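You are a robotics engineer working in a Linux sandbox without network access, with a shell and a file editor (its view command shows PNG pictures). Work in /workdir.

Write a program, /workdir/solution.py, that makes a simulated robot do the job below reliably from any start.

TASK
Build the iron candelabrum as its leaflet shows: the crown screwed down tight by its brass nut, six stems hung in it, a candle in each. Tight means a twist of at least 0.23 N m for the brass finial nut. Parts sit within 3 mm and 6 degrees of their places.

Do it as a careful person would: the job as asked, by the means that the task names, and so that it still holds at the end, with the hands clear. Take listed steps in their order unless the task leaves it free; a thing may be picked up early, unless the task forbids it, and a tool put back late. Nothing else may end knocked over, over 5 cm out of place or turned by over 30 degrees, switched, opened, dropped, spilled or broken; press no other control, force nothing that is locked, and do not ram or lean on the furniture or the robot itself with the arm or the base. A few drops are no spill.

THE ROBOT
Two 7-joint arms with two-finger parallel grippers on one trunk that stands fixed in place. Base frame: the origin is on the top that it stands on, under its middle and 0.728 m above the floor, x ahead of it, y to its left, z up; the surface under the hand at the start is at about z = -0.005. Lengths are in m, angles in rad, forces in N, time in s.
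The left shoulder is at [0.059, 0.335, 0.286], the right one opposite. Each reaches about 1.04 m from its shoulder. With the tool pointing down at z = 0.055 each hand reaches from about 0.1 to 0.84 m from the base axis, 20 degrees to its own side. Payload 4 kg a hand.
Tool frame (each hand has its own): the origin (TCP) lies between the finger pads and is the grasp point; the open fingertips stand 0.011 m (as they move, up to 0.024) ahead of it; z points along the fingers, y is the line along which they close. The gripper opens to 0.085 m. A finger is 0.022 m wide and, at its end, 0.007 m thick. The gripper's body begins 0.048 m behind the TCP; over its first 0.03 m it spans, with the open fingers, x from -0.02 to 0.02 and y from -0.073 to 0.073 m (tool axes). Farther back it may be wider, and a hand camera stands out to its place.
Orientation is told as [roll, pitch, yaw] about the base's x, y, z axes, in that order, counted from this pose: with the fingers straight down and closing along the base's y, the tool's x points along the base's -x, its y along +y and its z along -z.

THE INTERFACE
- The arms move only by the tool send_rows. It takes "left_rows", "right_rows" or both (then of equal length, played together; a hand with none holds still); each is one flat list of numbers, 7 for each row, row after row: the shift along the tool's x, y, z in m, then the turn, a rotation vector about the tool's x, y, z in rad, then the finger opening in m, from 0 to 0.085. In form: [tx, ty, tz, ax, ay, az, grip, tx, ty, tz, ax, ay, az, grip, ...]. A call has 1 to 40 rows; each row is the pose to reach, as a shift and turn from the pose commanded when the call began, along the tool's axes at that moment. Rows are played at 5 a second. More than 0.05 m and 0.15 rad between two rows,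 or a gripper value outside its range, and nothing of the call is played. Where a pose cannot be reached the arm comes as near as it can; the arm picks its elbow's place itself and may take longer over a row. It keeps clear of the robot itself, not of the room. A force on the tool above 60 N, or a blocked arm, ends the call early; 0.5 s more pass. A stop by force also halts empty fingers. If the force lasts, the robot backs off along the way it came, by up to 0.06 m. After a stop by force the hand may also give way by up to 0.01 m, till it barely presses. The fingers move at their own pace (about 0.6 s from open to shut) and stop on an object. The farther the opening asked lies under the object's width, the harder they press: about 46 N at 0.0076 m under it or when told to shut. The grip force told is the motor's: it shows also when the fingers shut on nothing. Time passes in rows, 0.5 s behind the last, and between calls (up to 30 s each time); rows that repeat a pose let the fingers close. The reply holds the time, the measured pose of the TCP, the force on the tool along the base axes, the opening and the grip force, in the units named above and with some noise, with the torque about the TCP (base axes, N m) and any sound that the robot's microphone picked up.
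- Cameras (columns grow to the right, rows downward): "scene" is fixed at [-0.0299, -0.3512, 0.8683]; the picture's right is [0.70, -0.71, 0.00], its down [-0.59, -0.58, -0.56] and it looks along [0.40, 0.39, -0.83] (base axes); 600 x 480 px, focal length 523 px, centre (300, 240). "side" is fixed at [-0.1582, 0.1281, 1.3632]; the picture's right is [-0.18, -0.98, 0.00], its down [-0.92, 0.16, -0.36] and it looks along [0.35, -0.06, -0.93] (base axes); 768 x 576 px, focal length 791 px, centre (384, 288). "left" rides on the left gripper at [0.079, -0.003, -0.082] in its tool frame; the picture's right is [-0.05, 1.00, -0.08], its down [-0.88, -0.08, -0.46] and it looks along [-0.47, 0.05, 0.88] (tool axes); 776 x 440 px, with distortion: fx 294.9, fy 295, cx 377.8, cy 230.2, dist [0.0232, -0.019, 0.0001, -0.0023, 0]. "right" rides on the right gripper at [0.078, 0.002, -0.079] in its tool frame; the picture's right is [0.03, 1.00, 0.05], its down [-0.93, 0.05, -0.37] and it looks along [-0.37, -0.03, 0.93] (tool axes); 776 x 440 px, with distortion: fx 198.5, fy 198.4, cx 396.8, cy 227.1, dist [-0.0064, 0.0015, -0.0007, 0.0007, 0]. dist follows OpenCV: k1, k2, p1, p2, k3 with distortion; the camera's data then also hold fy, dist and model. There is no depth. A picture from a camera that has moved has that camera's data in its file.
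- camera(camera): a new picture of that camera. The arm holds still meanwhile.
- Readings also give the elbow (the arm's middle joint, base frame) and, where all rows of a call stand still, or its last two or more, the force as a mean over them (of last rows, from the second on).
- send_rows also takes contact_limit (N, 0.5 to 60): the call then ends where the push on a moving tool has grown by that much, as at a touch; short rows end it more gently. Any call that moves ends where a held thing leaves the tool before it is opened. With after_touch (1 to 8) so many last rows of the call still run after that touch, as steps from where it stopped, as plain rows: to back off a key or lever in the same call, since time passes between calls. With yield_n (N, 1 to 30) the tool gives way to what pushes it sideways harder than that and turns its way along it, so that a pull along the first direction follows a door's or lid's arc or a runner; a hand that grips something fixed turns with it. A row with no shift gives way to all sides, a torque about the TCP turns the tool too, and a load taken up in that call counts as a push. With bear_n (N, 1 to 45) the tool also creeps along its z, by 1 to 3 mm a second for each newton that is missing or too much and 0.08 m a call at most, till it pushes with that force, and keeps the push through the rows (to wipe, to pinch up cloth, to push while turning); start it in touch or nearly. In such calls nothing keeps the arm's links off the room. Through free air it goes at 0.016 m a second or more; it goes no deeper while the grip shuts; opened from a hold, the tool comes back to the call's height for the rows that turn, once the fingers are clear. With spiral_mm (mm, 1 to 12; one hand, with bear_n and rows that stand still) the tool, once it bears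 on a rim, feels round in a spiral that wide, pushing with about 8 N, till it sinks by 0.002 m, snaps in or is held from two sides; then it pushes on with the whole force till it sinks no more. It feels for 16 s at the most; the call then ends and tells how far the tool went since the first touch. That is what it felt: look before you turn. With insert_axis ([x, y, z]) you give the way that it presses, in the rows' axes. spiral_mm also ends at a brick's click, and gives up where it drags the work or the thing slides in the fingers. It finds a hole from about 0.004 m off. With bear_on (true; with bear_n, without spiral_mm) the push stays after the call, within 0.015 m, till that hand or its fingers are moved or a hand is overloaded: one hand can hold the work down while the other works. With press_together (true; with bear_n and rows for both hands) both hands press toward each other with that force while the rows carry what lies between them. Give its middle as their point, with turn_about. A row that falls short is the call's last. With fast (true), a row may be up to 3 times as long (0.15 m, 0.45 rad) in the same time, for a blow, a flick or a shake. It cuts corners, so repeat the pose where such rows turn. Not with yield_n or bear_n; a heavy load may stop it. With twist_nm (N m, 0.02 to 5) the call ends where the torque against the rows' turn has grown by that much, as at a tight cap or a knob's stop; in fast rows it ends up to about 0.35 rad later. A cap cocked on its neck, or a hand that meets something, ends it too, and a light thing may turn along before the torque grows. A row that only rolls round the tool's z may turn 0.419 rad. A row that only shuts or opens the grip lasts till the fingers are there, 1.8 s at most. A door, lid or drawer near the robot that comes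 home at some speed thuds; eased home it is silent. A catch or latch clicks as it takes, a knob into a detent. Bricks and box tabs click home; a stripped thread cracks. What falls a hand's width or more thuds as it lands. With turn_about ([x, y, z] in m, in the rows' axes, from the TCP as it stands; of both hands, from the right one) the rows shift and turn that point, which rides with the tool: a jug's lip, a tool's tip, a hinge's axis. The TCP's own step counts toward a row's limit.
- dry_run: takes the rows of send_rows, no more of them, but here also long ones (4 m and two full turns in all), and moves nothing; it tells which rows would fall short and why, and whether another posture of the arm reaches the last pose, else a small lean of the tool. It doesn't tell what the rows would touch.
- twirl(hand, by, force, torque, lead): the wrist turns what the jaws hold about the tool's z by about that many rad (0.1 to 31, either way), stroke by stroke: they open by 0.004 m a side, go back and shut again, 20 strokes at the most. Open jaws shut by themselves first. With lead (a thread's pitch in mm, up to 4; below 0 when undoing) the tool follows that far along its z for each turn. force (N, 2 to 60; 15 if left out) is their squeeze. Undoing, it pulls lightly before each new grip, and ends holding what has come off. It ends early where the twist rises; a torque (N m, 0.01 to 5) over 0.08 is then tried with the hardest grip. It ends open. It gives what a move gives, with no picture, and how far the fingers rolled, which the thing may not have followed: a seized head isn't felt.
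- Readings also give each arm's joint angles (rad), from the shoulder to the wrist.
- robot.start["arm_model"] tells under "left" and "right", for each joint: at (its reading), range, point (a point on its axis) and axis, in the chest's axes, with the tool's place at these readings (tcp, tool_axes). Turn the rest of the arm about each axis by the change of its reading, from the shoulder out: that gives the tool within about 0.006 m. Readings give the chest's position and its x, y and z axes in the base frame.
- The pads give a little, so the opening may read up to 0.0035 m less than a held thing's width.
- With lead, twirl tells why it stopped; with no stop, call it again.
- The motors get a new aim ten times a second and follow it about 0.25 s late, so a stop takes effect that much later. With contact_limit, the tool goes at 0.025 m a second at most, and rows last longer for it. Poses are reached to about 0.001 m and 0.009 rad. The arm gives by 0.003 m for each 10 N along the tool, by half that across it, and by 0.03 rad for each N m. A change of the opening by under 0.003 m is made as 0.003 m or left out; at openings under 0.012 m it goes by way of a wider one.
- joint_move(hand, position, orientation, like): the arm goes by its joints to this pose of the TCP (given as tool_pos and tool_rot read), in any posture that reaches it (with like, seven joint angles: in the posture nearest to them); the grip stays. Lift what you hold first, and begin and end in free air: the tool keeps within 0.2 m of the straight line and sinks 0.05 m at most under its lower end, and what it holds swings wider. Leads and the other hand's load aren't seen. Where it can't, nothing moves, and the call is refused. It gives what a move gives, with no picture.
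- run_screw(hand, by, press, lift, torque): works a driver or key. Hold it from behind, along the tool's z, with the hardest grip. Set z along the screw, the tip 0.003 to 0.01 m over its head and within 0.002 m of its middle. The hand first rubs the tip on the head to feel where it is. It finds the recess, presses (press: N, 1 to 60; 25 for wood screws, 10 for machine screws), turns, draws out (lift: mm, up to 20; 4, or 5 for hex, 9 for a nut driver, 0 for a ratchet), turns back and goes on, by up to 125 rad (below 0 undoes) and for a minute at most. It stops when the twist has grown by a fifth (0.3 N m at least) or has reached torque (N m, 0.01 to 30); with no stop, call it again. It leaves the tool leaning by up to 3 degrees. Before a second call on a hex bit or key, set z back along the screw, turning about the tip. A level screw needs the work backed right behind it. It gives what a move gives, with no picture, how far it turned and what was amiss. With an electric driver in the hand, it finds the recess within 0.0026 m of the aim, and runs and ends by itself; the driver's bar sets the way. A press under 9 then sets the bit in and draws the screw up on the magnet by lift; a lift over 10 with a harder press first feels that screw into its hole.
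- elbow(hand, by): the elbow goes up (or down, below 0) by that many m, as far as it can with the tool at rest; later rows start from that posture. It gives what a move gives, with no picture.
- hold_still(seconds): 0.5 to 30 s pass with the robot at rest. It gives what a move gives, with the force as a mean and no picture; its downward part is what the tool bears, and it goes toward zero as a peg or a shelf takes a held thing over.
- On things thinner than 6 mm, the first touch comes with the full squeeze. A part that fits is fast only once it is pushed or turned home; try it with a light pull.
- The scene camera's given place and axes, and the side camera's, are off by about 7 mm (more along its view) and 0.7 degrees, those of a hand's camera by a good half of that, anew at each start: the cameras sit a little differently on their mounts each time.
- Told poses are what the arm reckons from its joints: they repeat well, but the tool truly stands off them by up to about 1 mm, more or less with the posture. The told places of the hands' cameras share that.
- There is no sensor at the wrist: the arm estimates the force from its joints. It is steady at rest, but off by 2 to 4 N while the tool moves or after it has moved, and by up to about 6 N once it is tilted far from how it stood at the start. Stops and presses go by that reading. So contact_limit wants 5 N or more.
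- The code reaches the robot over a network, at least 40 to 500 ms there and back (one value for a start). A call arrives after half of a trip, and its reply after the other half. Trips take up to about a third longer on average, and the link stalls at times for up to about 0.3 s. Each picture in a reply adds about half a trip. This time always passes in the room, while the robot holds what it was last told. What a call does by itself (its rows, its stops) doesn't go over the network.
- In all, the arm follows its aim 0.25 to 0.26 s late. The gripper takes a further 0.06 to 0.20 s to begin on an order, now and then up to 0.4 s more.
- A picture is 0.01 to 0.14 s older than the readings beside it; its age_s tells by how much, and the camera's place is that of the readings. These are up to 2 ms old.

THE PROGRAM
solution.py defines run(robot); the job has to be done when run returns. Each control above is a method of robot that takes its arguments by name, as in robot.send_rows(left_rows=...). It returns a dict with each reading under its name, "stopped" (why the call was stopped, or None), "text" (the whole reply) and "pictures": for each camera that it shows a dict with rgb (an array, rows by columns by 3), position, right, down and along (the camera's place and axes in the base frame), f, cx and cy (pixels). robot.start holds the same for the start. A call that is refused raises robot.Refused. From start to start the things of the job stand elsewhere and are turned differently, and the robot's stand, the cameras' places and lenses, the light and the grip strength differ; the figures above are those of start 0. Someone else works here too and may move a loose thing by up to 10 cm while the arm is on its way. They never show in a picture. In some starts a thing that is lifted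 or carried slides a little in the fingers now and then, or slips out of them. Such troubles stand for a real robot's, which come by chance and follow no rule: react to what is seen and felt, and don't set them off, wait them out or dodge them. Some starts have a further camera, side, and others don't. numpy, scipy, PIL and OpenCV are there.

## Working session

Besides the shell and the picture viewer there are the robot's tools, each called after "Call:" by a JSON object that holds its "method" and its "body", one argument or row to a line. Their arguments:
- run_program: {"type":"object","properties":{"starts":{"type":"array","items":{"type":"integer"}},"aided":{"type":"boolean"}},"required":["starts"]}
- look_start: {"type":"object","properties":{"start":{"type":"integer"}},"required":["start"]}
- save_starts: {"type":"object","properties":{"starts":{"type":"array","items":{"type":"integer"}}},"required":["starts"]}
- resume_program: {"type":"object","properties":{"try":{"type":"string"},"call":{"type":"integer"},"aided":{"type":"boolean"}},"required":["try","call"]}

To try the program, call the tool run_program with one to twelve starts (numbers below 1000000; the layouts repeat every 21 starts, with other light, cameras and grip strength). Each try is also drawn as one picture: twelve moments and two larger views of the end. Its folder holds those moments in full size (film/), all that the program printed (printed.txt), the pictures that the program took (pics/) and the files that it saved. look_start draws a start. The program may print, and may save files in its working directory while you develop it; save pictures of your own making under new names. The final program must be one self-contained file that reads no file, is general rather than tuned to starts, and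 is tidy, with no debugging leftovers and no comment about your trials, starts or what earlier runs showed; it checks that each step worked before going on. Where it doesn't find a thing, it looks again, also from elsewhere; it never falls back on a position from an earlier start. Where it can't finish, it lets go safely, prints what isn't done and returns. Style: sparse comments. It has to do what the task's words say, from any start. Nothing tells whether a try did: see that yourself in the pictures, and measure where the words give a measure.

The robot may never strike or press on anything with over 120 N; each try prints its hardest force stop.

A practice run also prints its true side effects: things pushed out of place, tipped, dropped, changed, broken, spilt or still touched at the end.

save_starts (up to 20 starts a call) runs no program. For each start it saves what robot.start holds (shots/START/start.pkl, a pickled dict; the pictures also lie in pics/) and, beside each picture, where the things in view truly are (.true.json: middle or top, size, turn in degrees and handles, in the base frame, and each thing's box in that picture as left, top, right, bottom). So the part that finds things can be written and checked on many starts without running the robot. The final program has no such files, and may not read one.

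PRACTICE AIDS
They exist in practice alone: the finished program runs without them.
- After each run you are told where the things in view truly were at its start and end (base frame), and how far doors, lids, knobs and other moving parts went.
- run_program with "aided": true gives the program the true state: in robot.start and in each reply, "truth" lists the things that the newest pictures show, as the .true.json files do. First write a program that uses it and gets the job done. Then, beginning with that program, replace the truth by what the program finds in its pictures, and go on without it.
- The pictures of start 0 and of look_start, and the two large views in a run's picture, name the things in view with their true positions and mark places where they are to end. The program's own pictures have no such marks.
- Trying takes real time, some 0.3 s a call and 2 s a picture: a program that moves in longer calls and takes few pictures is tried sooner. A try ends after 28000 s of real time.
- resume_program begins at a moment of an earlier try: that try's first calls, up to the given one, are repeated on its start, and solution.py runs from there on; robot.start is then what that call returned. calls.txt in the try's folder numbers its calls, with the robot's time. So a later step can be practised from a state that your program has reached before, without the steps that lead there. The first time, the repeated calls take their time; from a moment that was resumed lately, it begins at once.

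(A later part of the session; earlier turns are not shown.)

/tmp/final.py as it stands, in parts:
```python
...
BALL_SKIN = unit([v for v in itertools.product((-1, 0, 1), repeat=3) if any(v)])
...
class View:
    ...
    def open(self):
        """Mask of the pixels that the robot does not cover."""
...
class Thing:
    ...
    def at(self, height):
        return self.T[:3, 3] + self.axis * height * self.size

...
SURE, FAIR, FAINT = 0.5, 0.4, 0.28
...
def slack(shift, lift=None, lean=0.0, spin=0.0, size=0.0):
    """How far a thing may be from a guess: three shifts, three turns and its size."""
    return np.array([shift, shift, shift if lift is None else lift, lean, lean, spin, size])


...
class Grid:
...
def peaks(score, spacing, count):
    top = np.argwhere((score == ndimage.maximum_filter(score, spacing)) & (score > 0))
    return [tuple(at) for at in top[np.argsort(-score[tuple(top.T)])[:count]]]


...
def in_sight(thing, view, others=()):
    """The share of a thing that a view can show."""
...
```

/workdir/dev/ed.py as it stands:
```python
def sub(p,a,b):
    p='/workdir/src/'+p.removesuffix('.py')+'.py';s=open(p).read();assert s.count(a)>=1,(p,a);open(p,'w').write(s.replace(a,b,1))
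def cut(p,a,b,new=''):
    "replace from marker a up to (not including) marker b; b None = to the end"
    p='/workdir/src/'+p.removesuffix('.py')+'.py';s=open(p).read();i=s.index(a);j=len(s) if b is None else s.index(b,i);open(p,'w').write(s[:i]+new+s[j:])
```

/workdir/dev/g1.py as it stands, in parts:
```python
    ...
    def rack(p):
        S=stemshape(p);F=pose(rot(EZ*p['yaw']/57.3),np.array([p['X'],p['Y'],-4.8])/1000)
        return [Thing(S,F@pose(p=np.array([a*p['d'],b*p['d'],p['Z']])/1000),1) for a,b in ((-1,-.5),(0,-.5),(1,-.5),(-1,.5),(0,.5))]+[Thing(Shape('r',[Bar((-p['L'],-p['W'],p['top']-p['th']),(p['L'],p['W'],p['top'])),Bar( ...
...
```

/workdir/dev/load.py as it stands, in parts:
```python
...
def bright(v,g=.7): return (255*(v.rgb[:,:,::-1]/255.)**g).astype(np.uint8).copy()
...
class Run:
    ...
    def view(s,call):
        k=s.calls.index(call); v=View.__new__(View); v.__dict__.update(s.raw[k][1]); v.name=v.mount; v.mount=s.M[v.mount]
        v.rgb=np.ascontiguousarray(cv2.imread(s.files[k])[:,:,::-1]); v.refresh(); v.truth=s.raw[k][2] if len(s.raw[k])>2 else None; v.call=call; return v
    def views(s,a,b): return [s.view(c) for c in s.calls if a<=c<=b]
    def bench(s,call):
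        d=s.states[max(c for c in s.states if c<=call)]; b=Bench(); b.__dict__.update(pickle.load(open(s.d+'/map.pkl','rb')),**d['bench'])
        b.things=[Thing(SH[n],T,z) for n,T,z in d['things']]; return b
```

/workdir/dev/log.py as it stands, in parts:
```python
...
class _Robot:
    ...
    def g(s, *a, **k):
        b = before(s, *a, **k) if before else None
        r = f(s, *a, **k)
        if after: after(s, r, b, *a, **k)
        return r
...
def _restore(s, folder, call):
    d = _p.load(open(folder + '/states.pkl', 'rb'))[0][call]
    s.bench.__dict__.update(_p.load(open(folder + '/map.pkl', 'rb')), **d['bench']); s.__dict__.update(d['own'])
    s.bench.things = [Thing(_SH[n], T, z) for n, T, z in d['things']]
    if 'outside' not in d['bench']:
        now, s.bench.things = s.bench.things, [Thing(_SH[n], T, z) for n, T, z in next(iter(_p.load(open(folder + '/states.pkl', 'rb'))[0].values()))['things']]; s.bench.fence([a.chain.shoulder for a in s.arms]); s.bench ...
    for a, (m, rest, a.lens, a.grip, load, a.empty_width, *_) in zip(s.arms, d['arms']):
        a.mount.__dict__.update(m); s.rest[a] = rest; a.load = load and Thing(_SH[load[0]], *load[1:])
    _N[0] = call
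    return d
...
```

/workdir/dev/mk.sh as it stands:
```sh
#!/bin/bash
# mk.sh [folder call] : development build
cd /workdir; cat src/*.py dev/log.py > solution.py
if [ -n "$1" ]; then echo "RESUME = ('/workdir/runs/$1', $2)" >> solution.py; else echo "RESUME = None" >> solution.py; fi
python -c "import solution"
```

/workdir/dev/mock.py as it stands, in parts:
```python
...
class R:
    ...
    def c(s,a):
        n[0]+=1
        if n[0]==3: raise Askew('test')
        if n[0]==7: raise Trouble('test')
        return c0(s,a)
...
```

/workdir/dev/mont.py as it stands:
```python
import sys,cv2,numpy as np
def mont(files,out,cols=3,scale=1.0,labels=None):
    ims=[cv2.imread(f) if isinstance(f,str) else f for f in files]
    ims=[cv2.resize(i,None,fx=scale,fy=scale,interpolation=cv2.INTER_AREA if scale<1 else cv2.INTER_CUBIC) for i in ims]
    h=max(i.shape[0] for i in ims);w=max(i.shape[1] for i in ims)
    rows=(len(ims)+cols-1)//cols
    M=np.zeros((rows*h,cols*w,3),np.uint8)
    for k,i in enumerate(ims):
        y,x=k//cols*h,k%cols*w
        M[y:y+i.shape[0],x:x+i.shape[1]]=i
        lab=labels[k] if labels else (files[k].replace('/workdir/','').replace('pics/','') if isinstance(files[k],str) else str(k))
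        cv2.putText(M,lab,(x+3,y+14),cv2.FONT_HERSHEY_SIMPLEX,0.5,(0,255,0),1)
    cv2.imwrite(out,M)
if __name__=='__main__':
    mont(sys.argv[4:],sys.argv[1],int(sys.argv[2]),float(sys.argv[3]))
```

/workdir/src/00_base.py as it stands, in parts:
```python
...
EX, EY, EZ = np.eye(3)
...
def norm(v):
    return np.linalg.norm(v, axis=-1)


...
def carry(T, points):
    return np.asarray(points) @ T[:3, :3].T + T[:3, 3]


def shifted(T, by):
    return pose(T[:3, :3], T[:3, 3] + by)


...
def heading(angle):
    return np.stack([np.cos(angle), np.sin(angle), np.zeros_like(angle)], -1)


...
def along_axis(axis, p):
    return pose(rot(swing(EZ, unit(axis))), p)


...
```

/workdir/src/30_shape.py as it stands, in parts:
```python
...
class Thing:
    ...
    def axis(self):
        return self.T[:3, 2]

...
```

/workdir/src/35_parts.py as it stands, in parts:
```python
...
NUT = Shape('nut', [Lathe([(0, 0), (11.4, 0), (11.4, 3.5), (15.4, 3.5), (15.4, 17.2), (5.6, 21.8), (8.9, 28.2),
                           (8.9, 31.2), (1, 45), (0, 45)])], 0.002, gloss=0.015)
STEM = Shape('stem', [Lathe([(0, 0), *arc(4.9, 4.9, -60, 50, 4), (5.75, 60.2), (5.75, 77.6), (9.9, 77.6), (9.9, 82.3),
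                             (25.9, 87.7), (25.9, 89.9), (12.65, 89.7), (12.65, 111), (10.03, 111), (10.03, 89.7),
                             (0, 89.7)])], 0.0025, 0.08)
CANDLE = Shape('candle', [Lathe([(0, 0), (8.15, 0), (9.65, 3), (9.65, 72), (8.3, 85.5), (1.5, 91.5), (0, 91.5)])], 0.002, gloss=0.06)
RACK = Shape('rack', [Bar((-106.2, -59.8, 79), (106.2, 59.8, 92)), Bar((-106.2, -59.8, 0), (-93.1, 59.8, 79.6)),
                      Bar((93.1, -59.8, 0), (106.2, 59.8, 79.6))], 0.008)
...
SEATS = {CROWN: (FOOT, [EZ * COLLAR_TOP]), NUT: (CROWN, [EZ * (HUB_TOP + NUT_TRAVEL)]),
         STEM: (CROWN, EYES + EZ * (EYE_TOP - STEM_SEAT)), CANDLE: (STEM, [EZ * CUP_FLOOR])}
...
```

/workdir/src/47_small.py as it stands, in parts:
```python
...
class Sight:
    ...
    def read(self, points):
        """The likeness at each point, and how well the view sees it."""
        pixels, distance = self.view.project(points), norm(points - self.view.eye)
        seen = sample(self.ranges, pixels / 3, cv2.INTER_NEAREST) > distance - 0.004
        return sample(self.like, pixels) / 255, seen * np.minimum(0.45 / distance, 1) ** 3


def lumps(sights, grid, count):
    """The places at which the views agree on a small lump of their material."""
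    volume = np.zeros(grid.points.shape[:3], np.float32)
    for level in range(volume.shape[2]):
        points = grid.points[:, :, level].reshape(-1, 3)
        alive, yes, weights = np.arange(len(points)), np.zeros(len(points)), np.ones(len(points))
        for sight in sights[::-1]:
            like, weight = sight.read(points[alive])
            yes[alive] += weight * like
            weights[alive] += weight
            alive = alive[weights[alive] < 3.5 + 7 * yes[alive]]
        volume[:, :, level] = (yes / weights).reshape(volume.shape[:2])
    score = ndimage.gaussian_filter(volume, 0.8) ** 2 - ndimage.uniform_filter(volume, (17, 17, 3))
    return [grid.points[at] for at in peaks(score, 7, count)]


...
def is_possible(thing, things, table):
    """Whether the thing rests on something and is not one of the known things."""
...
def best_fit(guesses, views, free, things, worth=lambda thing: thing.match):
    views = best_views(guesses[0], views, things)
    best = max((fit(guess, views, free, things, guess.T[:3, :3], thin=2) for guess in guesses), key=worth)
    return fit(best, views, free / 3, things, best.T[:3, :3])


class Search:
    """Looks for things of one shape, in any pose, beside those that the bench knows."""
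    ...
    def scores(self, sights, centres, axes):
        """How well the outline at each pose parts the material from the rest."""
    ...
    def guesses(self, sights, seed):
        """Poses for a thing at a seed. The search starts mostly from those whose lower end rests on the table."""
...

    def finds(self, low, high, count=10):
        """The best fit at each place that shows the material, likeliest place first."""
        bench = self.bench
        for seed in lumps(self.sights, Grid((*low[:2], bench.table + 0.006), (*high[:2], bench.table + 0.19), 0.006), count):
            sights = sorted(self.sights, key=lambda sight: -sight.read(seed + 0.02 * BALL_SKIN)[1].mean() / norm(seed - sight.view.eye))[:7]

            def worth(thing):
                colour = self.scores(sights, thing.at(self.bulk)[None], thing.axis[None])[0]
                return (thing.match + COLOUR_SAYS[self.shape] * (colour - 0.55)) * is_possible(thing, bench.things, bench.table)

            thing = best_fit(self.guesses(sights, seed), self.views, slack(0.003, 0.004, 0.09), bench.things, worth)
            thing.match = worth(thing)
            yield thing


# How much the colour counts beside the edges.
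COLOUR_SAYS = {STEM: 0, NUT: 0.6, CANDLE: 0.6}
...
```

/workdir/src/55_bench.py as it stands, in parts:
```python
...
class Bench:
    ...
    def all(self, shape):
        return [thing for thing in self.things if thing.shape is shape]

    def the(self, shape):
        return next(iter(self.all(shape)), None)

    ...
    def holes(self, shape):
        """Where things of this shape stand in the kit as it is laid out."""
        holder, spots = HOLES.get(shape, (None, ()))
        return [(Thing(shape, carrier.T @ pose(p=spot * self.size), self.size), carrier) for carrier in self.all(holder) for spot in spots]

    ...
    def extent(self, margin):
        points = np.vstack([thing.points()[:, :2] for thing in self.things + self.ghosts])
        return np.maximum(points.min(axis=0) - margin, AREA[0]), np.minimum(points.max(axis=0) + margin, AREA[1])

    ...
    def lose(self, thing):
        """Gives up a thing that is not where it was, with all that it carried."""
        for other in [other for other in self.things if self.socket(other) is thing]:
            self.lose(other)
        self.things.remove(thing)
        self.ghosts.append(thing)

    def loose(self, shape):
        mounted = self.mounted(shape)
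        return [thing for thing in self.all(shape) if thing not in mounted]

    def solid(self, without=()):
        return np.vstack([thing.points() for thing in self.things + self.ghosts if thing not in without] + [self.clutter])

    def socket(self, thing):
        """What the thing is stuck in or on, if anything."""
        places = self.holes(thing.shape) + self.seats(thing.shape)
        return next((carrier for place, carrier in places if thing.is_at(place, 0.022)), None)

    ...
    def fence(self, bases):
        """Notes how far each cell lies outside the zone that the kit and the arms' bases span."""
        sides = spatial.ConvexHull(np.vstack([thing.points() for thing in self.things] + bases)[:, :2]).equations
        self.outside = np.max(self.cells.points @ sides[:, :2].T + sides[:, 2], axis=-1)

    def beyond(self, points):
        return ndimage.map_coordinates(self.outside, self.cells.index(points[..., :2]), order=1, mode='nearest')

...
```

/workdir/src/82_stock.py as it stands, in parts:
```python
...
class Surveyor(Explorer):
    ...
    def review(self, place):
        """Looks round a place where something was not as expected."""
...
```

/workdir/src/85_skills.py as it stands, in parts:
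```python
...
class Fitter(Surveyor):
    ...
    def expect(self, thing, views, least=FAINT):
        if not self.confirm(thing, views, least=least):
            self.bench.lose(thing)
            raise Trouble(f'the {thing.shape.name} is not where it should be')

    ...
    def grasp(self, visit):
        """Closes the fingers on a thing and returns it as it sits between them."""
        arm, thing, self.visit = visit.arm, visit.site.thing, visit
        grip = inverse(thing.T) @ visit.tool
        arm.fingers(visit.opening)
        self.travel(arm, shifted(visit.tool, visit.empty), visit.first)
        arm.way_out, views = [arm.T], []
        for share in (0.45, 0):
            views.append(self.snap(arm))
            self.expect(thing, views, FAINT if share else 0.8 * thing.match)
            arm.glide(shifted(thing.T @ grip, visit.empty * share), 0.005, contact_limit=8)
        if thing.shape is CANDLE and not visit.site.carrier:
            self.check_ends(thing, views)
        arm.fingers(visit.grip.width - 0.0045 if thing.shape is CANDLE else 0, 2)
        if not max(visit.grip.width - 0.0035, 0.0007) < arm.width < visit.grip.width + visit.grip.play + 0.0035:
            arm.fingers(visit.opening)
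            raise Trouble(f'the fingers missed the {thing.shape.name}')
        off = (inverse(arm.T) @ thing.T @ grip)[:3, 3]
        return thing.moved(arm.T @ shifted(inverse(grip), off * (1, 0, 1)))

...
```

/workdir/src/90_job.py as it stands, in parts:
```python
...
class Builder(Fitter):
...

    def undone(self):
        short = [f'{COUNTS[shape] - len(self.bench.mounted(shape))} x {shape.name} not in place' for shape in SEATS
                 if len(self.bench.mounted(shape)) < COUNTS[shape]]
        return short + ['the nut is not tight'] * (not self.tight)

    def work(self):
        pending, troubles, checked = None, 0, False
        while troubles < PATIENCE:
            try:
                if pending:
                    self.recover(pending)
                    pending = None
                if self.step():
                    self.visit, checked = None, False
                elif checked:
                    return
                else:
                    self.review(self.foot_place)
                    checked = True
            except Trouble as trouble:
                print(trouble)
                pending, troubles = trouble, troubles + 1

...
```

View /workdir/v/a.png

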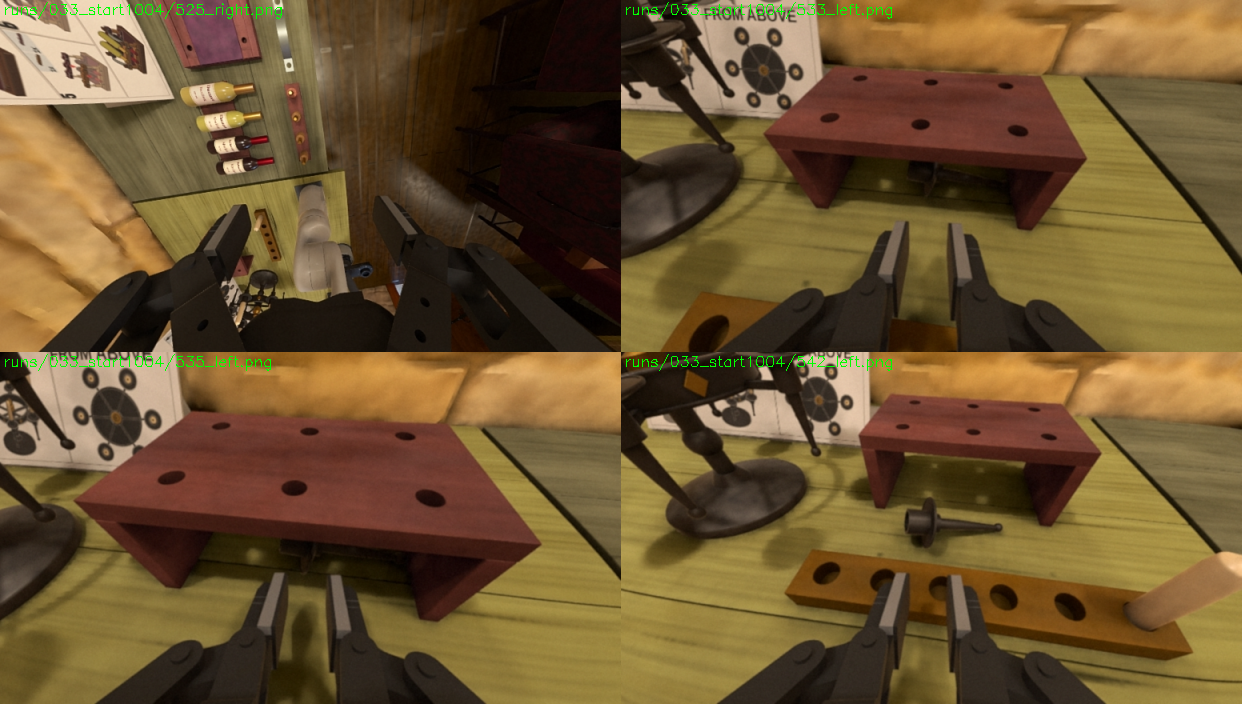

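```bash
cd /workdir && cat src/40_fit.py | sed -n 1,111p; cat > dev/t_x.py <<'E'
exec(open('/workdir/dev/load.py').read())
r=Run('031_start1007'); b=r.bench(61); true=min(r.bench(654).all(STEM),key=lambda t:norm(t.at(0)-(.4776,-.0624,0)))
b.things=[t for t in b.things if not (t.shape is STEM and norm(t.at(0)-(.4253,-.2825,.0523))<.01)]
V=r.views(0,61); print(len(V),true.at(.094*b.size))
S=Search(STEM,V,b,np.random.default_rng(0)); low,high=b.extent(.3)
seeds=lumps(S.sights, Grid((*low[:2], b.table + 0.006), (*high[:2], b.table + 0.19), 0.006), 10)
for s,t in zip(seeds,S.finds(low,high)): print(s,t.at(0),t.axis,'%.2f'%t.match)
ims=[]
for s in sorted(S.sights,key=lambda s:-in_sight(true,s.view,b.things)/norm(s.view.eye-true.at(.05)))[:3]:
    ims+=[bright(s.view),cv2.cvtColor(s.like,cv2.COLOR_GRAY2BGR)]
mont(ims,'/workdir/v/a.png',2,.8)
E
python dev/t_x.py
```

```text
# ---------------------------------------------------------------- fitting a shape to pictures

SURE, FAIR, FAINT = 0.5, 0.4, 0.28
SCATTER = np.random.default_rng(0).normal(size=(900, 8)) * np.linspace(0, 1, 900)[:, None] ** 0.25


def slack(shift, lift=None, lean=0.0, spin=0.0, size=0.0):
    """How far a thing may be from a guess: three shifts, three turns and its size."""
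    return np.array([shift, shift, shift if lift is None else lift, lean, lean, spin, size])


class Evidence:
    """The edge strength across each expected edge of a thing, and how a change of pose moves these edges."""
    BINS = 20

    def __init__(self, thing, views, others, pivot, frame, spread, girth, thin):
        self.rows = []
        for view in views:
            if not view.sees(view.project(thing.points()[::len(thing.shape.points) // 12])).any():
                continue
            points, normals, outline = thing.edges(view, others, thin)
            aside = unit(np.cross(thing.axis, pivot - view.eye))
            flanks = np.outer((points - thing.at(0)) @ aside, aside)
            pixels = view.project(points + girth * flanks + np.vstack([np.zeros(3), 1e-4 * np.eye(3)])[:, None])
            seen = view.sees(pixels[0])
            if seen.sum() < 6:
                continue
            points, normals, outline, pixels = points[seen], normals[seen], outline[seen], pixels[:, seen]
            gain = np.sum((pixels[1:] - pixels[0]) * normals, -1).T / 1e-4
            J = np.c_[gain @ frame, np.cross(points - pivot, gain) @ frame, np.sum(gain * (points - thing.at(0)), 1),
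                      np.sum(gain * flanks[seen], 1)]
            pitch = np.clip(2.5 * norm(J * spread) / self.BINS, 0.35, 1.6)
            across = (pitch[:, None] * np.arange(-self.BINS - 1, self.BINS + 2))[..., None] * normals[:, None]
            lanes = np.array([-1.2, 0, 1.2])[:, None, None, None] * (normals[:, None, ::-1] * (1, -1))
            spots = pixels[0][:, None] + across
            tones = sample(view.smooth(), spots + lanes)
            middle = tones.mean(axis=0)
            slope = (middle[:, 2:] - middle[:, :-2]) / (2 * pitch[:, None, None]).astype(np.float32)
            power = np.mean(slope ** 2, -1) * view.sees(spots[:, 1:-1])
            askew = np.mean((tones[2] - tones[0])[:, 1:-1] ** 2, -1) / 2.4 ** 2
            strength = power / (power + 6 * askew + (0.025 * middle[:, 1:-1].mean(axis=-1) + 1.0) ** 2)
            self.rows.append((J, pitch, np.sqrt(power), strength, outline))
        if self.rows:
            self.J, self.pitch, steep, strength, self.outline = map(np.concatenate, zip(*self.rows))
            before, here, after = steep[:, :-2], steep[:, 1:-1], steep[:, 2:]
            self.peaks = strength[:, 1:-1] * ((here >= before) & (here > after))
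            self.peaks *= np.minimum(1, 2 * here / (ndimage.maximum_filter1d(here, 15, axis=1) + 1e-6))
            self.offsets = self.pitch[:, None] * (np.arange(1 - self.BINS, self.BINS)
                                                  + np.clip(0.5 * (after - before) / (2 * here - before - after + 1e-6), -0.5, 0.5))

    def scores(self, changes, blur):
        soft = ndimage.grey_dilation(self.peaks, structure=-(np.arange(-4, 5)[None] / (2.0 * blur)) ** 2, mode='constant')
        soft[:, [0, -1]] = soft.mean(axis=1, keepdims=True)
        bins = (changes @ (self.J / self.pitch[:, None]).T + self.BINS - 0.5).clip(0, 2 * self.BINS - 2).astype(int)
        return soft[np.arange(len(soft)), bins].mean(axis=1)

    def nearest(self, change, width):
        miss = self.offsets - (self.J @ change)[:, None]
        weight = self.peaks * np.exp(-0.5 * (miss / width) ** 2)
        best = np.arange(len(miss)), weight.argmax(axis=1)
        return self.offsets[best], weight[best]


def neighbours(thing, others):
    return [o for o in others if o is not thing and norm(o.at(0.04) - thing.at(0.04)) < 0.25]


def fit(guess, views, free, others=(), frame=np.eye(3), pivot=None, searches=2, thin=1):
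    """The thing as the views show it near a guess; its match tells what share of its edges were found."""
    pivot = guess.points().mean(axis=0) if pivot is None else pivot
    others = neighbours(guess, others)
    total, free = np.zeros(8), np.r_[free, guess.shape.gloss]

    def changed():
        return Thing(guess.shape, shifted(turned(guess.T, frame @ total[3:6], pivot), frame @ total[:3]),
                     guess.size * (1 + total[6]))

    for stage in range(searches + 2):
        searching = stage < searches
        spread = free * 0.4 ** stage * searching
        seen = Evidence(changed(), views, others, pivot + frame @ total[:3], frame, spread, total[7], thin * (2 if searching else 1))
        if not seen.rows:
            return Thing(guess.shape, guess.T, guess.size)
        change = np.zeros(8)
        if searching:
            for share, blur in ((1, 1.8), (0.45, 1.2), (0.2, 0.9)):
                trials = change + SCATTER * spread * share
                doubt = 0.004 * np.sum(((total + trials) / (free + 1e-9)) ** 2, 1)
                change = trials[np.argmax(seen.scores(trials, blur) - doubt)]
        else:
            for width in (1.3, 1.0, 0.8, 0.7):
                offsets, weight = seen.nearest(change, width)
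                # The errors within a picture go together, so many edges tell little more than a few.
                A, weight = seen.J * free, weight * min(1, 30 * len(seen.rows) / (weight.sum() + 1))
                change = free * np.linalg.solve((A.T * weight) @ A + 2 * np.eye(8),
                                                (A.T * weight) @ offsets - 2 * total / (free + 1e-9))
        total += change
    thing = changed()
    weight, worth = seen.nearest(change, 0.9)[1], np.where(seen.outline, 1, 0.3)
    thing.match = float(weight @ worth / (worth.sum() + 12 / thin))
    return thing


def fit_held(guess, view, others, slide, sink):
    """Between the flat pads a thing can sink, slide and swing, but hardly move across them."""
    across = view.tool[:3, 1]
    level = unit(np.cross(across, 0.1 * view.tool[:3, 2] - EZ))
    free = np.array([slide, 0.0005, sink, 0.012, 20 * slide, 0.012, 0])
    return fit(guess, [view], free, others, np.stack([level, across, np.cross(level, across)], 1), carry(view.tool, EZ * 0.012))


22 [ 0.4652 -0.1601  0.0267]
[ 0.33   -0.2714  0.0046] [ 0.3326 -0.1849  0.0011] [-0.1566 -0.8315  0.533 ] 0.29
[ 0.438  -0.4634  0.0046] [ 0.5333 -0.4646  0.0124] [-0.988   0.09    0.1258] 0.22
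[ 0.48   -0.4634  0.0046] [ 0.5634 -0.4633  0.0133] [-0.99    0.0823  0.115 ] 0.22
[ 0.294  -0.5534  0.0406] [ 0.2032 -0.5938  0.0062] [0.9009 0.316  0.2974] 0.22
[ 0.33   -0.4634  0.0106] [ 0.2506 -0.4711  0.0123] [0.9701 0.173  0.1703] 0.24
[ 0.204  -0.4694  0.0046] [ 0.1175 -0.4735  0.0133] [0.9886 0.1251 0.0842] 0.22
[ 0.15   -0.4694  0.0046] [ 0.2328 -0.4703  0.0124] [-0.9904  0.0713  0.1182] 0.25
[ 0.696  -0.3434  0.0046] [ 0.6683 -0.4208  0.0624] [ 0.2213  0.8756 -0.4294] 0.15
[ 0.576  -0.4574  0.0046] [ 0.6803 -0.4594  0.0132] [-0.994   0.0423  0.1009] 0.22
[ 0.48   -0.1514  0.0226] [ 0.4783 -0.0625  0.0027] [-0.1277 -0.9636  0.235 ] 0.54
```

View /workdir/v/a.png

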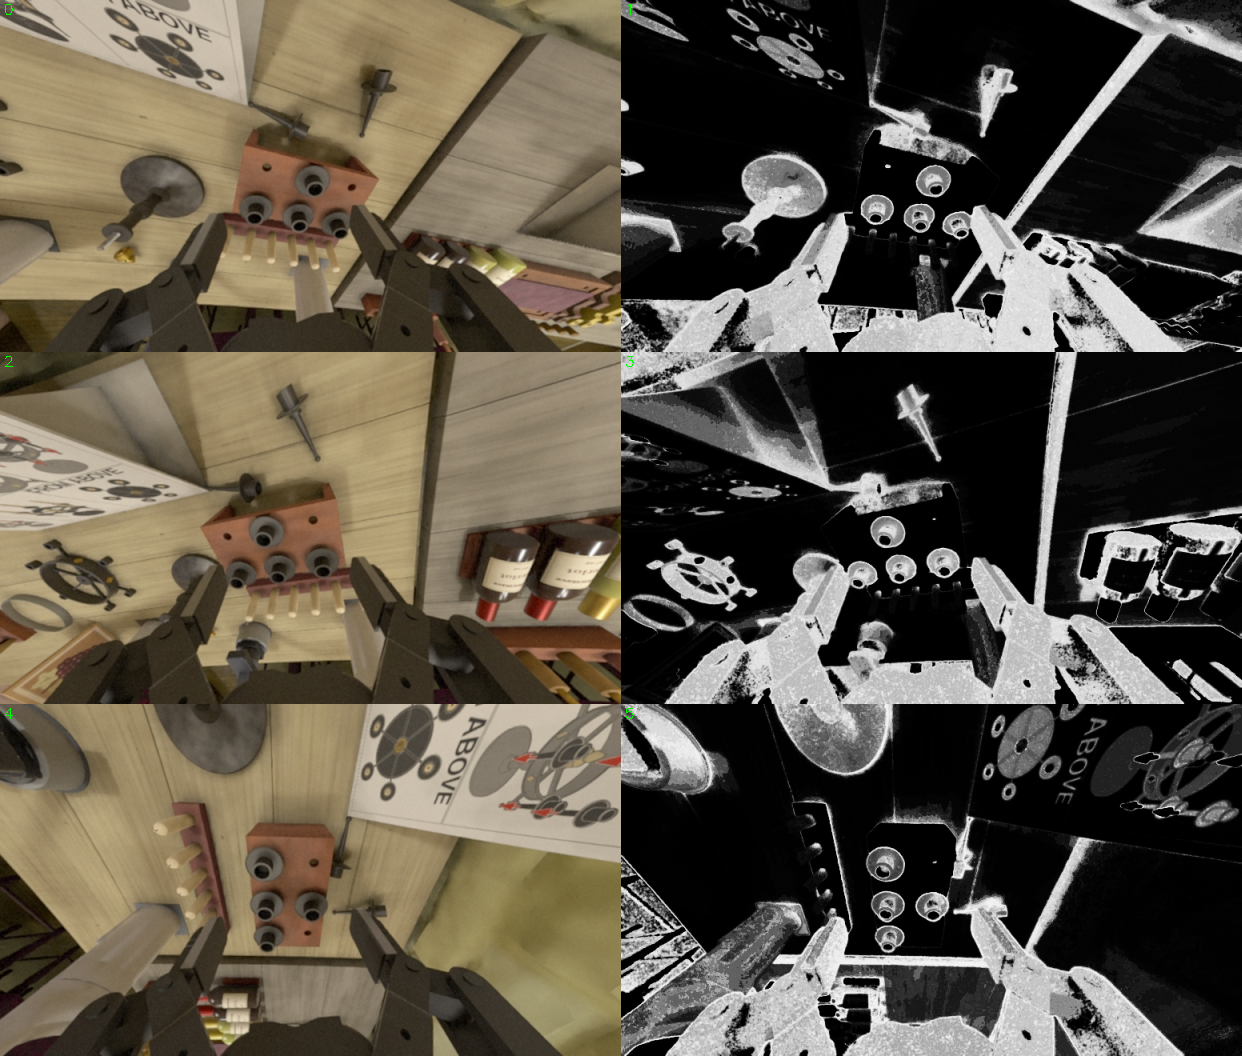

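```bash
cd /workdir && ls -d runs/*/states.pkl | sed 's/runs\///;s/\/states.pkl//' | tr '\n' ' '; grep -n "def peaks" -A8 src/*.py; grep -n "def in_sight" -A14 src/*.py;  grep -n "def best_views" -A12 src/*.py
```

```text
014_start0 014_start14 014_start2 015_start0 015_start14 015_start2 016_start14 016_start2 016_start3 016_start4 016_start5 016_start6 016_start7 016_start8 017_start14 017_start2 017_start3 017_start4 017_start5 017_start6 017_start7 017_start8 018_start8 019_start8 020_start8 021_start10 021_start11 021_start12 021_start13 021_start15 021_start16 021_start17 021_start18 022_start10 022_start11 022_start14 022_start18 022_start19 022_start20 022_start21 022_start8 027_start21 028_start13 028_start22 028_start25 028_start27 028_start28 028_start29 028_start30 028_start31 029_start23 029_start24 029_start26 029_start33 029_start35 029_start46 029_start64 029_start72 031_start1004 031_start1007 033_start1004 src/45_find.py:12:def peaks(score, spacing, count):
src/45_find.py-13-    top = np.argwhere((score == ndimage.maximum_filter(score, spacing)) & (score > 0))
src/45_find.py-14-    return [tuple(at) for at in top[np.argsort(-score[tuple(top.T)])[:count]]]
src/45_find.py-15-
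src/45_find.py-16-
src/45_find.py-17-def level_edges(views, grid):
src/45_find.py-18-    """The edges on which the views agree at the level of a flat grid, as complex numbers with twice their angle."""
src/45_find.py-19-    total, count = 0, 2
src/45_find.py-20-    for view in views:
src/45_find.py:46:def in_sight(thing, view, others=()):
src/45_find.py-47-    """The share of a thing that a view can show."""
src/45_find.py-48-    points = thing.points()[::len(thing.shape.points) // 40]
src/45_find.py-49-    seen = view.sees(view.project(points))
src/45_find.py-50-    for other in neighbours(thing, others) if seen.any() else ():
src/45_find.py-51-        seen &= ~other.hides(points, view.eye)
src/45_find.py-52-    return seen.mean()
src/45_find.py-53-
src/45_find.py-54-
src/45_find.py-55-def best_views(thing, views, others=(), count=5):
src/45_find.py-56-    worth = [in_sight(thing, view, others) * view.f[0] ** 0.5 / norm(thing.at(0) - view.eye) for view in views]
src/45_find.py-57-    return [views[k] for k in np.argsort(worth)[-count:]]
src/45_find.py-58-
src/45_find.py-59-
src/45_find.py-60-def find_big(shape, views, low, high, table, sizes):
src/45_find.py:55:def best_views(thing, views, others=(), count=5):
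src/45_find.py-56-    worth = [in_sight(thing, view, others) * view.f[0] ** 0.5 / norm(thing.at(0) - view.eye) for view in views]
src/45_find.py-57-    return [views[k] for k in np.argsort(worth)[-count:]]
src/45_find.py-58-
src/45_find.py-59-
src/45_find.py-60-def find_big(shape, views, low, high, table, sizes):
src/45_find.py-61-    (outline, normals), height, yaws = OUTLINES[shape]
src/45_find.py-62-    level = table + height * np.mean(sizes)
src/45_find.py-63-    grid = Grid((*low[:2], level), (*high[:2], level), 0.003)
src/45_find.py-64-    spectrum = fft.fft2(ndimage.gaussian_filter(level_edges(views, grid), 0.8).astype(np.complex64))
src/45_find.py-65-    best, choice = np.zeros(spectrum.shape), np.zeros(spectrum.shape + (2,))
src/45_find.py-66-    for size, yaw in itertools.product(sizes, yaws):
src/45_find.py-67-        spots, template = outline * size * np.exp(1j * yaw) / grid.step, np.zeros_like(spectrum)
```

```bash
cd /workdir && cat > dev/t_seed.py <<'E'
exec(open('/workdir/dev/load.py').read())
cv2.setNumThreads(1)
names=[d.split('/')[-2] for d in sorted(glob.glob('/workdir/runs/*/states.pkl')) if d.split('/')[-2][:3] in('017','021','022','028','029','031')]
def setup(name,shape):
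    r=Run(name); c=min(r.states); b=r.bench(c)
    want=[t for t in b.all(shape) if not b.socket(t)]; b.things=[t for t in b.things if t not in want]
    if name=='031_start1007' and shape is STEM: want=[want[0],min(r.bench(654).all(STEM),key=lambda t:norm(t.at(0)-(.4776,-.0624,0)))]
    return r.views(0,c)[:22 if name!='031_start1004' else 32],b,want
if __name__=='__main__':
  for name in names[int(sys.argv[1])::2]:
    for shape in (STEM,NUT,CANDLE):
        f=f'/workdir/dev/cache/vol_{name}_{shape.name}.pkl'
        if os.path.exists(f): continue
        try: V,b,want=setup(name,shape)
        except Exception as e: print(name,e); break
        if not want: continue
        S=Search(shape,V,b,None); low,high=b.extent(.3); grid=Grid((*low[:2], b.table + 0.006), (*high[:2], b.table + 0.19), 0.006)
        volume = np.zeros(grid.points.shape[:3], np.float32)
        for level in range(volume.shape[2]):
            points = grid.points[:, :, level].reshape(-1, 3)
            alive, yes, weights = np.arange(len(points)), np.zeros(len(points)), np.ones(len(points))
            for sight in S.sights[::-1]:
                like, weight = sight.read(points[alive]); yes[alive] += weight * like; weights[alive] += weight
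                alive = alive[weights[alive] < 3.5 + 7 * yes[alive]]
            volume[:, :, level] = (yes / weights).reshape(volume.shape[:2])
        b.fence([np.array([.06,.335,.28]),np.array([.06,-.335,.28])])
        pickle.dump((volume,grid.points[0,0,0],[t.at(S.bulk) for t in want],b.beyond(grid.points[:,:,0])),open(f,'wb'))
E
(python dev/t_seed.py 0 & python dev/t_seed.py 1; wait) 2>&1 | tail; ls dev/cache | grep -c vol_
cat > dev/t_seed2.py <<'E'
exec(open('/workdir/dev/load.py').read())
for shape,lv in (('stem',2),('nut',1),('candle',0)):
    R={}
    for f in sorted(glob.glob(f'/workdir/dev/cache/vol_*_{shape}.pkl')):
        vol,o,want,bey=pickle.load(open(f,'rb'))
        base=ndimage.gaussian_filter(vol, 0.8) ** 2 - ndimage.uniform_filter(vol, (17, 17, 3))
        m=np.arange(vol.shape[2])>=lv; pen=np.clip(bey-.1,0,1)[...,None]
        g12=ndimage.gaussian_filter(vol, 1.2) ** 2 - ndimage.uniform_filter(vol, (17, 17, 3))
        h=ndimage.gaussian_filter(vol, 0.8) ** 2 - .6*ndimage.uniform_filter(vol, (17, 17, 3))
        for k,s in dict(base=base,lv=base*m,lv3=base*(np.arange(vol.shape[2])>=lv+1),pen=(base-pen)*m,g12=(g12-pen)*m,half=(h-pen)*m).items():
            P=o+.006*np.array(peaks(s,7,60)).reshape(-1,3)
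            d=[np.flatnonzero(norm(P-w)<(.025 if shape!='candle' else .04)) for w in want]; true=set(np.concatenate(d))
            R.setdefault(k,[]).extend([sum(j not in true for j in range(x[0])) if len(x) else 99 for x in d])
    for k,v in R.items(): print(shape,k,len(v),sorted(v)[-12:])
E
python dev/t_seed2.py
```

```text
81
stem base 73 [1, 1, 1, 1, 2, 2, 3, 5, 6, 7, 7, 9]
stem lv 73 [0, 0, 0, 1, 2, 2, 2, 3, 5, 5, 7, 10]
stem lv3 73 [0, 0, 0, 1, 1, 2, 2, 2, 3, 3, 4, 7]
stem pen 73 [0, 0, 0, 0, 0, 0, 1, 1, 2, 3, 3, 4]
stem g12 73 [0, 0, 0, 0, 0, 0, 0, 1, 2, 2, 3, 99]
stem half 73 [0, 0, 0, 0, 0, 0, 0, 0, 0, 1, 1, 5]
nut base 42 [0, 0, 0, 0, 0, 0, 0, 0, 0, 0, 0, 0]
nut lv 42 [0, 0, 0, 0, 0, 0, 0, 0, 0, 0, 0, 0]
nut lv3 42 [0, 0, 0, 0, 0, 0, 0, 0, 0, 0, 0, 0]
nut pen 42 [0, 0, 0, 0, 0, 0, 0, 0, 0, 0, 0, 0]
nut g12 42 [0, 0, 0, 0, 0, 0, 0, 0, 0, 0, 0, 0]
nut half 42 [0, 0, 0, 0, 0, 0, 0, 0, 0, 0, 0, 1]
candle base 2 [0, 0]
candle lv 2 [0, 0]
candle lv3 2 [0, 0]
candle pen 2 [0, 0]
candle g12 2 [0, 0]
candle half 2 [0, 0]
```

```bash
cd /workdir && python - <<'E'
exec(open('dev/ed.py').read())
sub('47_small','def lumps(sights, grid, count):','def lumps(sights, grid, handicap, count):')
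sub('47_small',"ndimage.gaussian_filter(volume, 0.8) ** 2 - ndimage.uniform_filter(volume, (17, 17, 3))","ndimage.gaussian_filter(volume, 0.8) ** 2 - 0.65 * ndimage.uniform_filter(volume, (17, 17, 3)) - handicap")
cut('47_small','    def finds(self, low, high','# How much the colour counts','''    def best_at(self, seed):
        bench = self.bench
        sights = sorted(self.sights, key=lambda sight: -sight.read(seed + 0.02 * BALL_SKIN)[1].mean() / norm(seed - sight.view.eye))[:7]

        def worth(thing):
            colour = self.scores(sights, thing.at(self.bulk)[None], thing.axis[None])[0]
            return (thing.match + COLOUR_SAYS[self.shape] * (colour - 0.55)) * is_possible(thing, bench.things, bench.table)

        thing = best_fit(self.guesses(sights, seed), self.views, slack(0.003, 0.004, 0.09), bench.things, worth)
        thing.match = worth(thing)
        return thing

    def finds(self, low, high, count=13):
        """The best fit at each place that shows the material: the sure ones as they come, then the others, best first."""
        bench, doubtful = self.bench, []
        grid = Grid((*low[:2], bench.table + 0.006), (*high[:2], bench.table + 0.19), 0.006)
        sunk = grid.points[..., 2] < bench.table + self.profile.max(axis=0).min() - 0.005
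        for seed in lumps(self.sights, grid, sunk + np.maximum(bench.beyond(grid.points[:, :, :1]) - 0.12, 0), count):
            thing = self.best_at(seed)
            if thing.match > SURE:
                yield thing
            else:
                doubtful.append(thing)
        for thing in sorted(doubtful, key=lambda thing: -thing.match):
            if is_possible(thing, bench.things, bench.table):
                yield thing


''')
E
sed -n 95,163p src/30_shape.py; sed -n 60,95p src/30_shape.py
```

```text
    def surface(self, step):
        return skin(block(self.low, self.high), step) @ self.R.T


class Shape:
    """Above the height 'showing' it stands out of its seat; 'gloss' is the share of its width that reflections may hide."""

    def __init__(self, name, solids, step, showing=0.005, gloss=0.0):
        self.name, self.solids, self.step, self.showing, self.gloss = name, solids, step, showing, gloss
        self.points = np.vstack([s.surface(0.004) for s in solids])
        across, heights = self.points[:, :2], self.points[:, 2]
        core = np.c_[unit(across) * np.maximum(norm(across) - 0.0045, 0)[:, None], np.clip(heights, 0.0045, heights.max() - 0.0045)]
        self.core = voxels(core, 3 * step)

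    def hides(self, points, eye):
        return np.any([s.hides(points, eye) for s in self.solids], axis=0)

    def edges(self, eye, step):
        points, tangents, outward = (np.vstack(v) for v in zip(*(s.edges(eye, step) for s in self.solids)))
        keep = ~self.hides(points, eye)
        return points[keep], tangents[keep], outward[keep]


@dataclass(eq=False)
class Thing:
    shape: Shape
    T: np.ndarray
    size: float
    match: float = 0.0

    @property
    def axis(self):
        return self.T[:3, 2]

    def at(self, height):
        return self.T[:3, 3] + self.axis * height * self.size

    def moved(self, T):
        return Thing(self.shape, T, self.size, self.match)

    def local(self, points):
        return (points - self.T[:3, 3]) @ self.T[:3, :3] / self.size

    def points(self):
        return carry(self.T, self.shape.points * self.size)

    def balls(self):
        return np.c_[carry(self.T, self.shape.core * self.size), np.full(len(self.shape.core), 0.0035)]

    def is_at(self, other, within=0.006):
        return self.shape is other.shape and norm(self.at(0.03) - other.at(0.03)) < within and self.axis @ other.axis > 0.85

    def hides(self, points, eye):
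        return self.shape.hides(self.local(points), self.local(eye))

    def edges(self, view, others=(), thin=1):
        """Its edges in a view: places, unit normals in the picture (outward on the outline), outline flags."""
        points, tangents, outward = self.shape.edges(self.local(view.eye), self.shape.step * thin)
        points, R = carry(self.T, points * self.size), self.T[:3, :3]
        keep = np.ones(len(points), bool)
        for other in others:
            keep &= ~other.hides(points, view.eye)
        points, tangents, outward = points[keep], tangents[keep] @ R.T, outward[keep] @ R.T
        here, on, off = view.project(np.stack([points, points + 1e-4 * tangents, points + 1e-4 * outward]))
        normals = unit(on - here)[:, ::-1] * (1, -1)
        normals[np.sum(normals * (off - here), 1) < 0] *= -1
        return points, normals, outward.any(axis=1)


        hidden[near] = ((t > 0.001) & (abs(r * nr + z * nz) < 1e-6) & (along > 0)
                        & (along < norm(self.b - self.a))).any(axis=(0, 2))
        return hidden

    def surface(self, step):
        rings = np.vstack([np.linspace(a, b, int(norm(b - a) / step) + 1, endpoint=False) for a, b in zip(self.a, self.b)])
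        return self.at + np.vstack([r * heading(np.linspace(0, 2 * np.pi, int(2 * np.pi * r / step) + 1, endpoint=False))
                                    + z * EZ for r, z in rings])


class Bar:
    """A box between two corners (mm), turned about z."""

    def __init__(self, low, high, yaw=0.0):
        self.low, self.high, self.R = np.array(low) / 1000, np.array(high) / 1000, rot(EZ * yaw)
        self._stations = {}

    def edges(self, eye, step):
        if step not in self._stations:
            rows, half, axes = [], (self.high - self.low) / 2, np.eye(3)
            for k, s, t in itertools.product(range(3), (-1, 1), (-1, 1)):
                m, n, count = s * axes[k - 1], t * axes[k - 2], round(2 * half[k] / step)
                rows += [(self.low + half * (1 + m + n + axes[k] * ((2 * i + 1) / count - 1)), axes[k], m, n)
                         for i in range(count)]
            self._stations[step] = np.moveaxis(np.reshape(rows, (-1, 4, 3)) @ self.R.T, 1, 0)
        points, tangents, before, after = self._stations[step]
        front = [np.sum(n * (eye - points), 1) > 0 for n in (before, after)]
        keep = front[0] | front[1]
        return points[keep], tangents[keep], (unit(before + after) * (front[0] != front[1])[:, None])[keep]

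    def hides(self, points, eye):
        p, d = points @ self.R, unit(eye - points) @ self.R + 1e-12
        a, b = (self.low - p) / d, (self.high - p) / d
        return np.maximum(np.minimum(a, b).max(axis=1), 0) + 0.0005 < np.maximum(a, b).min(axis=1)

    def surface(self, step):
```

```bash
cd /workdir && python - <<'E'
exec(open('dev/ed.py').read())
sub('85_skills','''            self.expect(thing, views, FAINT if share else 0.8 * thing.match)
''','''            if in_sight(thing, views[0], self.bench.all(RACK)) > 0.2:
                self.expect(thing, views, FAINT if share else 0.8 * thing.match)
''')
sub('90_job','''    def undone(self):''','''    def check_all(self):
        """Looks the candelabrum over, and searches afresh for the parts that still lie about."""
        bench = self.bench
        self.review(self.foot_place)
        for thing in [thing for shape in SEATS for thing in bench.loose(shape) if not bench.socket(thing)]:
            if thing in bench.things:
                bench.lose(thing)
                self.review(thing.at(0.05))

    def undone(self):''')
sub('90_job','''                    self.review(self.foot_place)
                    checked = True''','''                    self.check_all()
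                    checked = True''')
E
dev/mk.sh; cat > dev/pre_under.py <<'E'
np.set_printoptions(precision=3,suppress=True,linewidth=200)
b=B.bench; g=np.random.default_rng(int(os.environ['SEED'])); rack=b.the(RACK)
t=b.all(STEM)[-1]; c=[c for c in b.all(CANDLE) if b.socket(c) is t][0]
c.T=max(b.holes(CANDLE),key=lambda h:norm(h[0].at(0)-B.foot_place))[0].T
tree=spatial.cKDTree(b.solid([t]))
while True:
    p,a=g.uniform((-.06,-.06),(.06,.06)),g.uniform(0,2*np.pi); ax=rack.T[:3,:3]@(np.sqrt(1-.2495**2)*heading(a)+.2495*EZ)
    t.T=along_axis(ax,carry(rack.T,np.r_[p,0])-ax*.0555*t.size); t.T=shifted(t.T,EZ*(b.table-t.points()[:,2].min()))
    if tree.query(t.points())[0].min()>.003: break
print('CASE',sys.argv[1],os.environ['SEED'],'pan at',t.at(.089)[:2]-rack.at(0)[:2],'axis',t.axis[:2])
Builder.check_all=lambda s:None
E
cat > dev/t_under.sh <<'E'
#!/bin/bash
cd /workdir
one(){ SEED=$2 PRE="exec(open('/workdir/dev/pre_under.py').read())" OMP_NUM_THREADS=1 python dev/mock.py $1 $(grep '^STEP' runs/$1/printed.txt | tail -1 | cut -d' ' -f4) > /tmp/under_$1_$2.txt 2>&1; echo "$(grep CASE /tmp/under_$1_$2.txt) grasps $(grep -c 'GRASP stem' /tmp/under_$1_$2.txt) noway $(grep -c 'no free' /tmp/under_$1_$2.txt) $(tail -1 /tmp/under_$1_$2.txt | cut -c1-40)"; }
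export -f one
for x in "$@"; do echo ${x/:/ }; done | xargs -P2 -L1 bash -c 'one $0 $1'
E
chmod +x dev/t_under.sh; for r in 021_start17 021_start12 021_start15 022_start10 022_start19 029_start33; do grep '^STEP' runs/$r/printed.txt | tail -1; done; timeout 560 dev/t_under.sh 021_start17:{1,2,3,4,5,6} 029_start33:{7,8} 021_start15:{9,10} 022_start10:{11,12} 022_start19:{13,14}
```

```text
STEP at call 425 t1133 cpu84 [1, 1, 6, 6]
STEP at call 534 t1394 cpu101 [1, 1, 6, 6]
STEP at call 513 t1528 cpu164 [1, 1, 6, 6]
STEP at call 421 t1112 cpu69 [1, 1, 6, 6]
STEP at call 465 t1240 cpu96 [1, 1, 6, 6]
STEP at call 490 t1239 cpu80 [1, 1, 6, 6]
CASE 021_start17 1 pan at [-0.078  0.026] axis [-0.723  0.644] grasps 1 noway 0 UNDONE [] t121 cpu15
CASE 021_start17 3 pan at [ 0.06  -0.043] axis [0.936 0.248] grasps 1 noway 0 UNDONE [] t128 cpu12
CASE 021_start17 2 pan at [ 0.053 -0.019] axis [0.913 0.324] grasps 2 noway 0 AttributeError: 'NoneType' object has no
CASE 021_start17 5 pan at [-0.033  0.006] axis [ 0.032 -0.968] grasps 2 noway 0 UNDONE [] t135 cpu11
CASE 021_start17 4 pan at [0.066 0.055] axis [0.74  0.625] grasps 2 noway 0 UNDONE [] t179 cpu29
CASE 029_start33 7 pan at [-0.017  0.019] axis [0.95  0.189] grasps 3 noway 0 UNDONE [] t156 cpu30
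CASE 021_start17 6 pan at [-0.006 -0.017] axis [-0.75  -0.613] grasps 2 noway 0 UNDONE [] t128 cpu50
CASE 029_start33 8 pan at [-0.086 -0.037] axis [-0.865 -0.436] grasps 1 noway 0 UNDONE [] t104 cpu12
CASE 021_start15 9 pan at [0.043 0.023] axis [ 0.646 -0.721] grasps 2 noway 0 UNDONE [] t138 cpu29
CASE 021_start15 10 pan at [-0.023 -0.024] axis [-0.78   0.574] grasps 0 noway 0 UNDONE ['1 x stem not in place', '1 x ca
CASE 022_start10 12 pan at [-0.072  0.046] axis [-0.392  0.885] grasps 1 noway 0 UNDONE [] t91 cpu10
CASE 022_start10 11 pan at [ 0.    -0.025] axis [-0.625 -0.74 ] grasps 0 noway 0 UNDONE ['1 x stem not in place', '1 x ca
CASE 022_start19 14 pan at [0.047 0.03 ] axis [ 0.927 -0.28 ] grasps 2 noway 0 UNDONE [] t138 cpu30
CASE 022_start19 13 pan at [-0.013  0.056] axis [0.897 0.365] grasps 1 noway 0 UNDONE ['1 x stem not in place', '1 x ca
```

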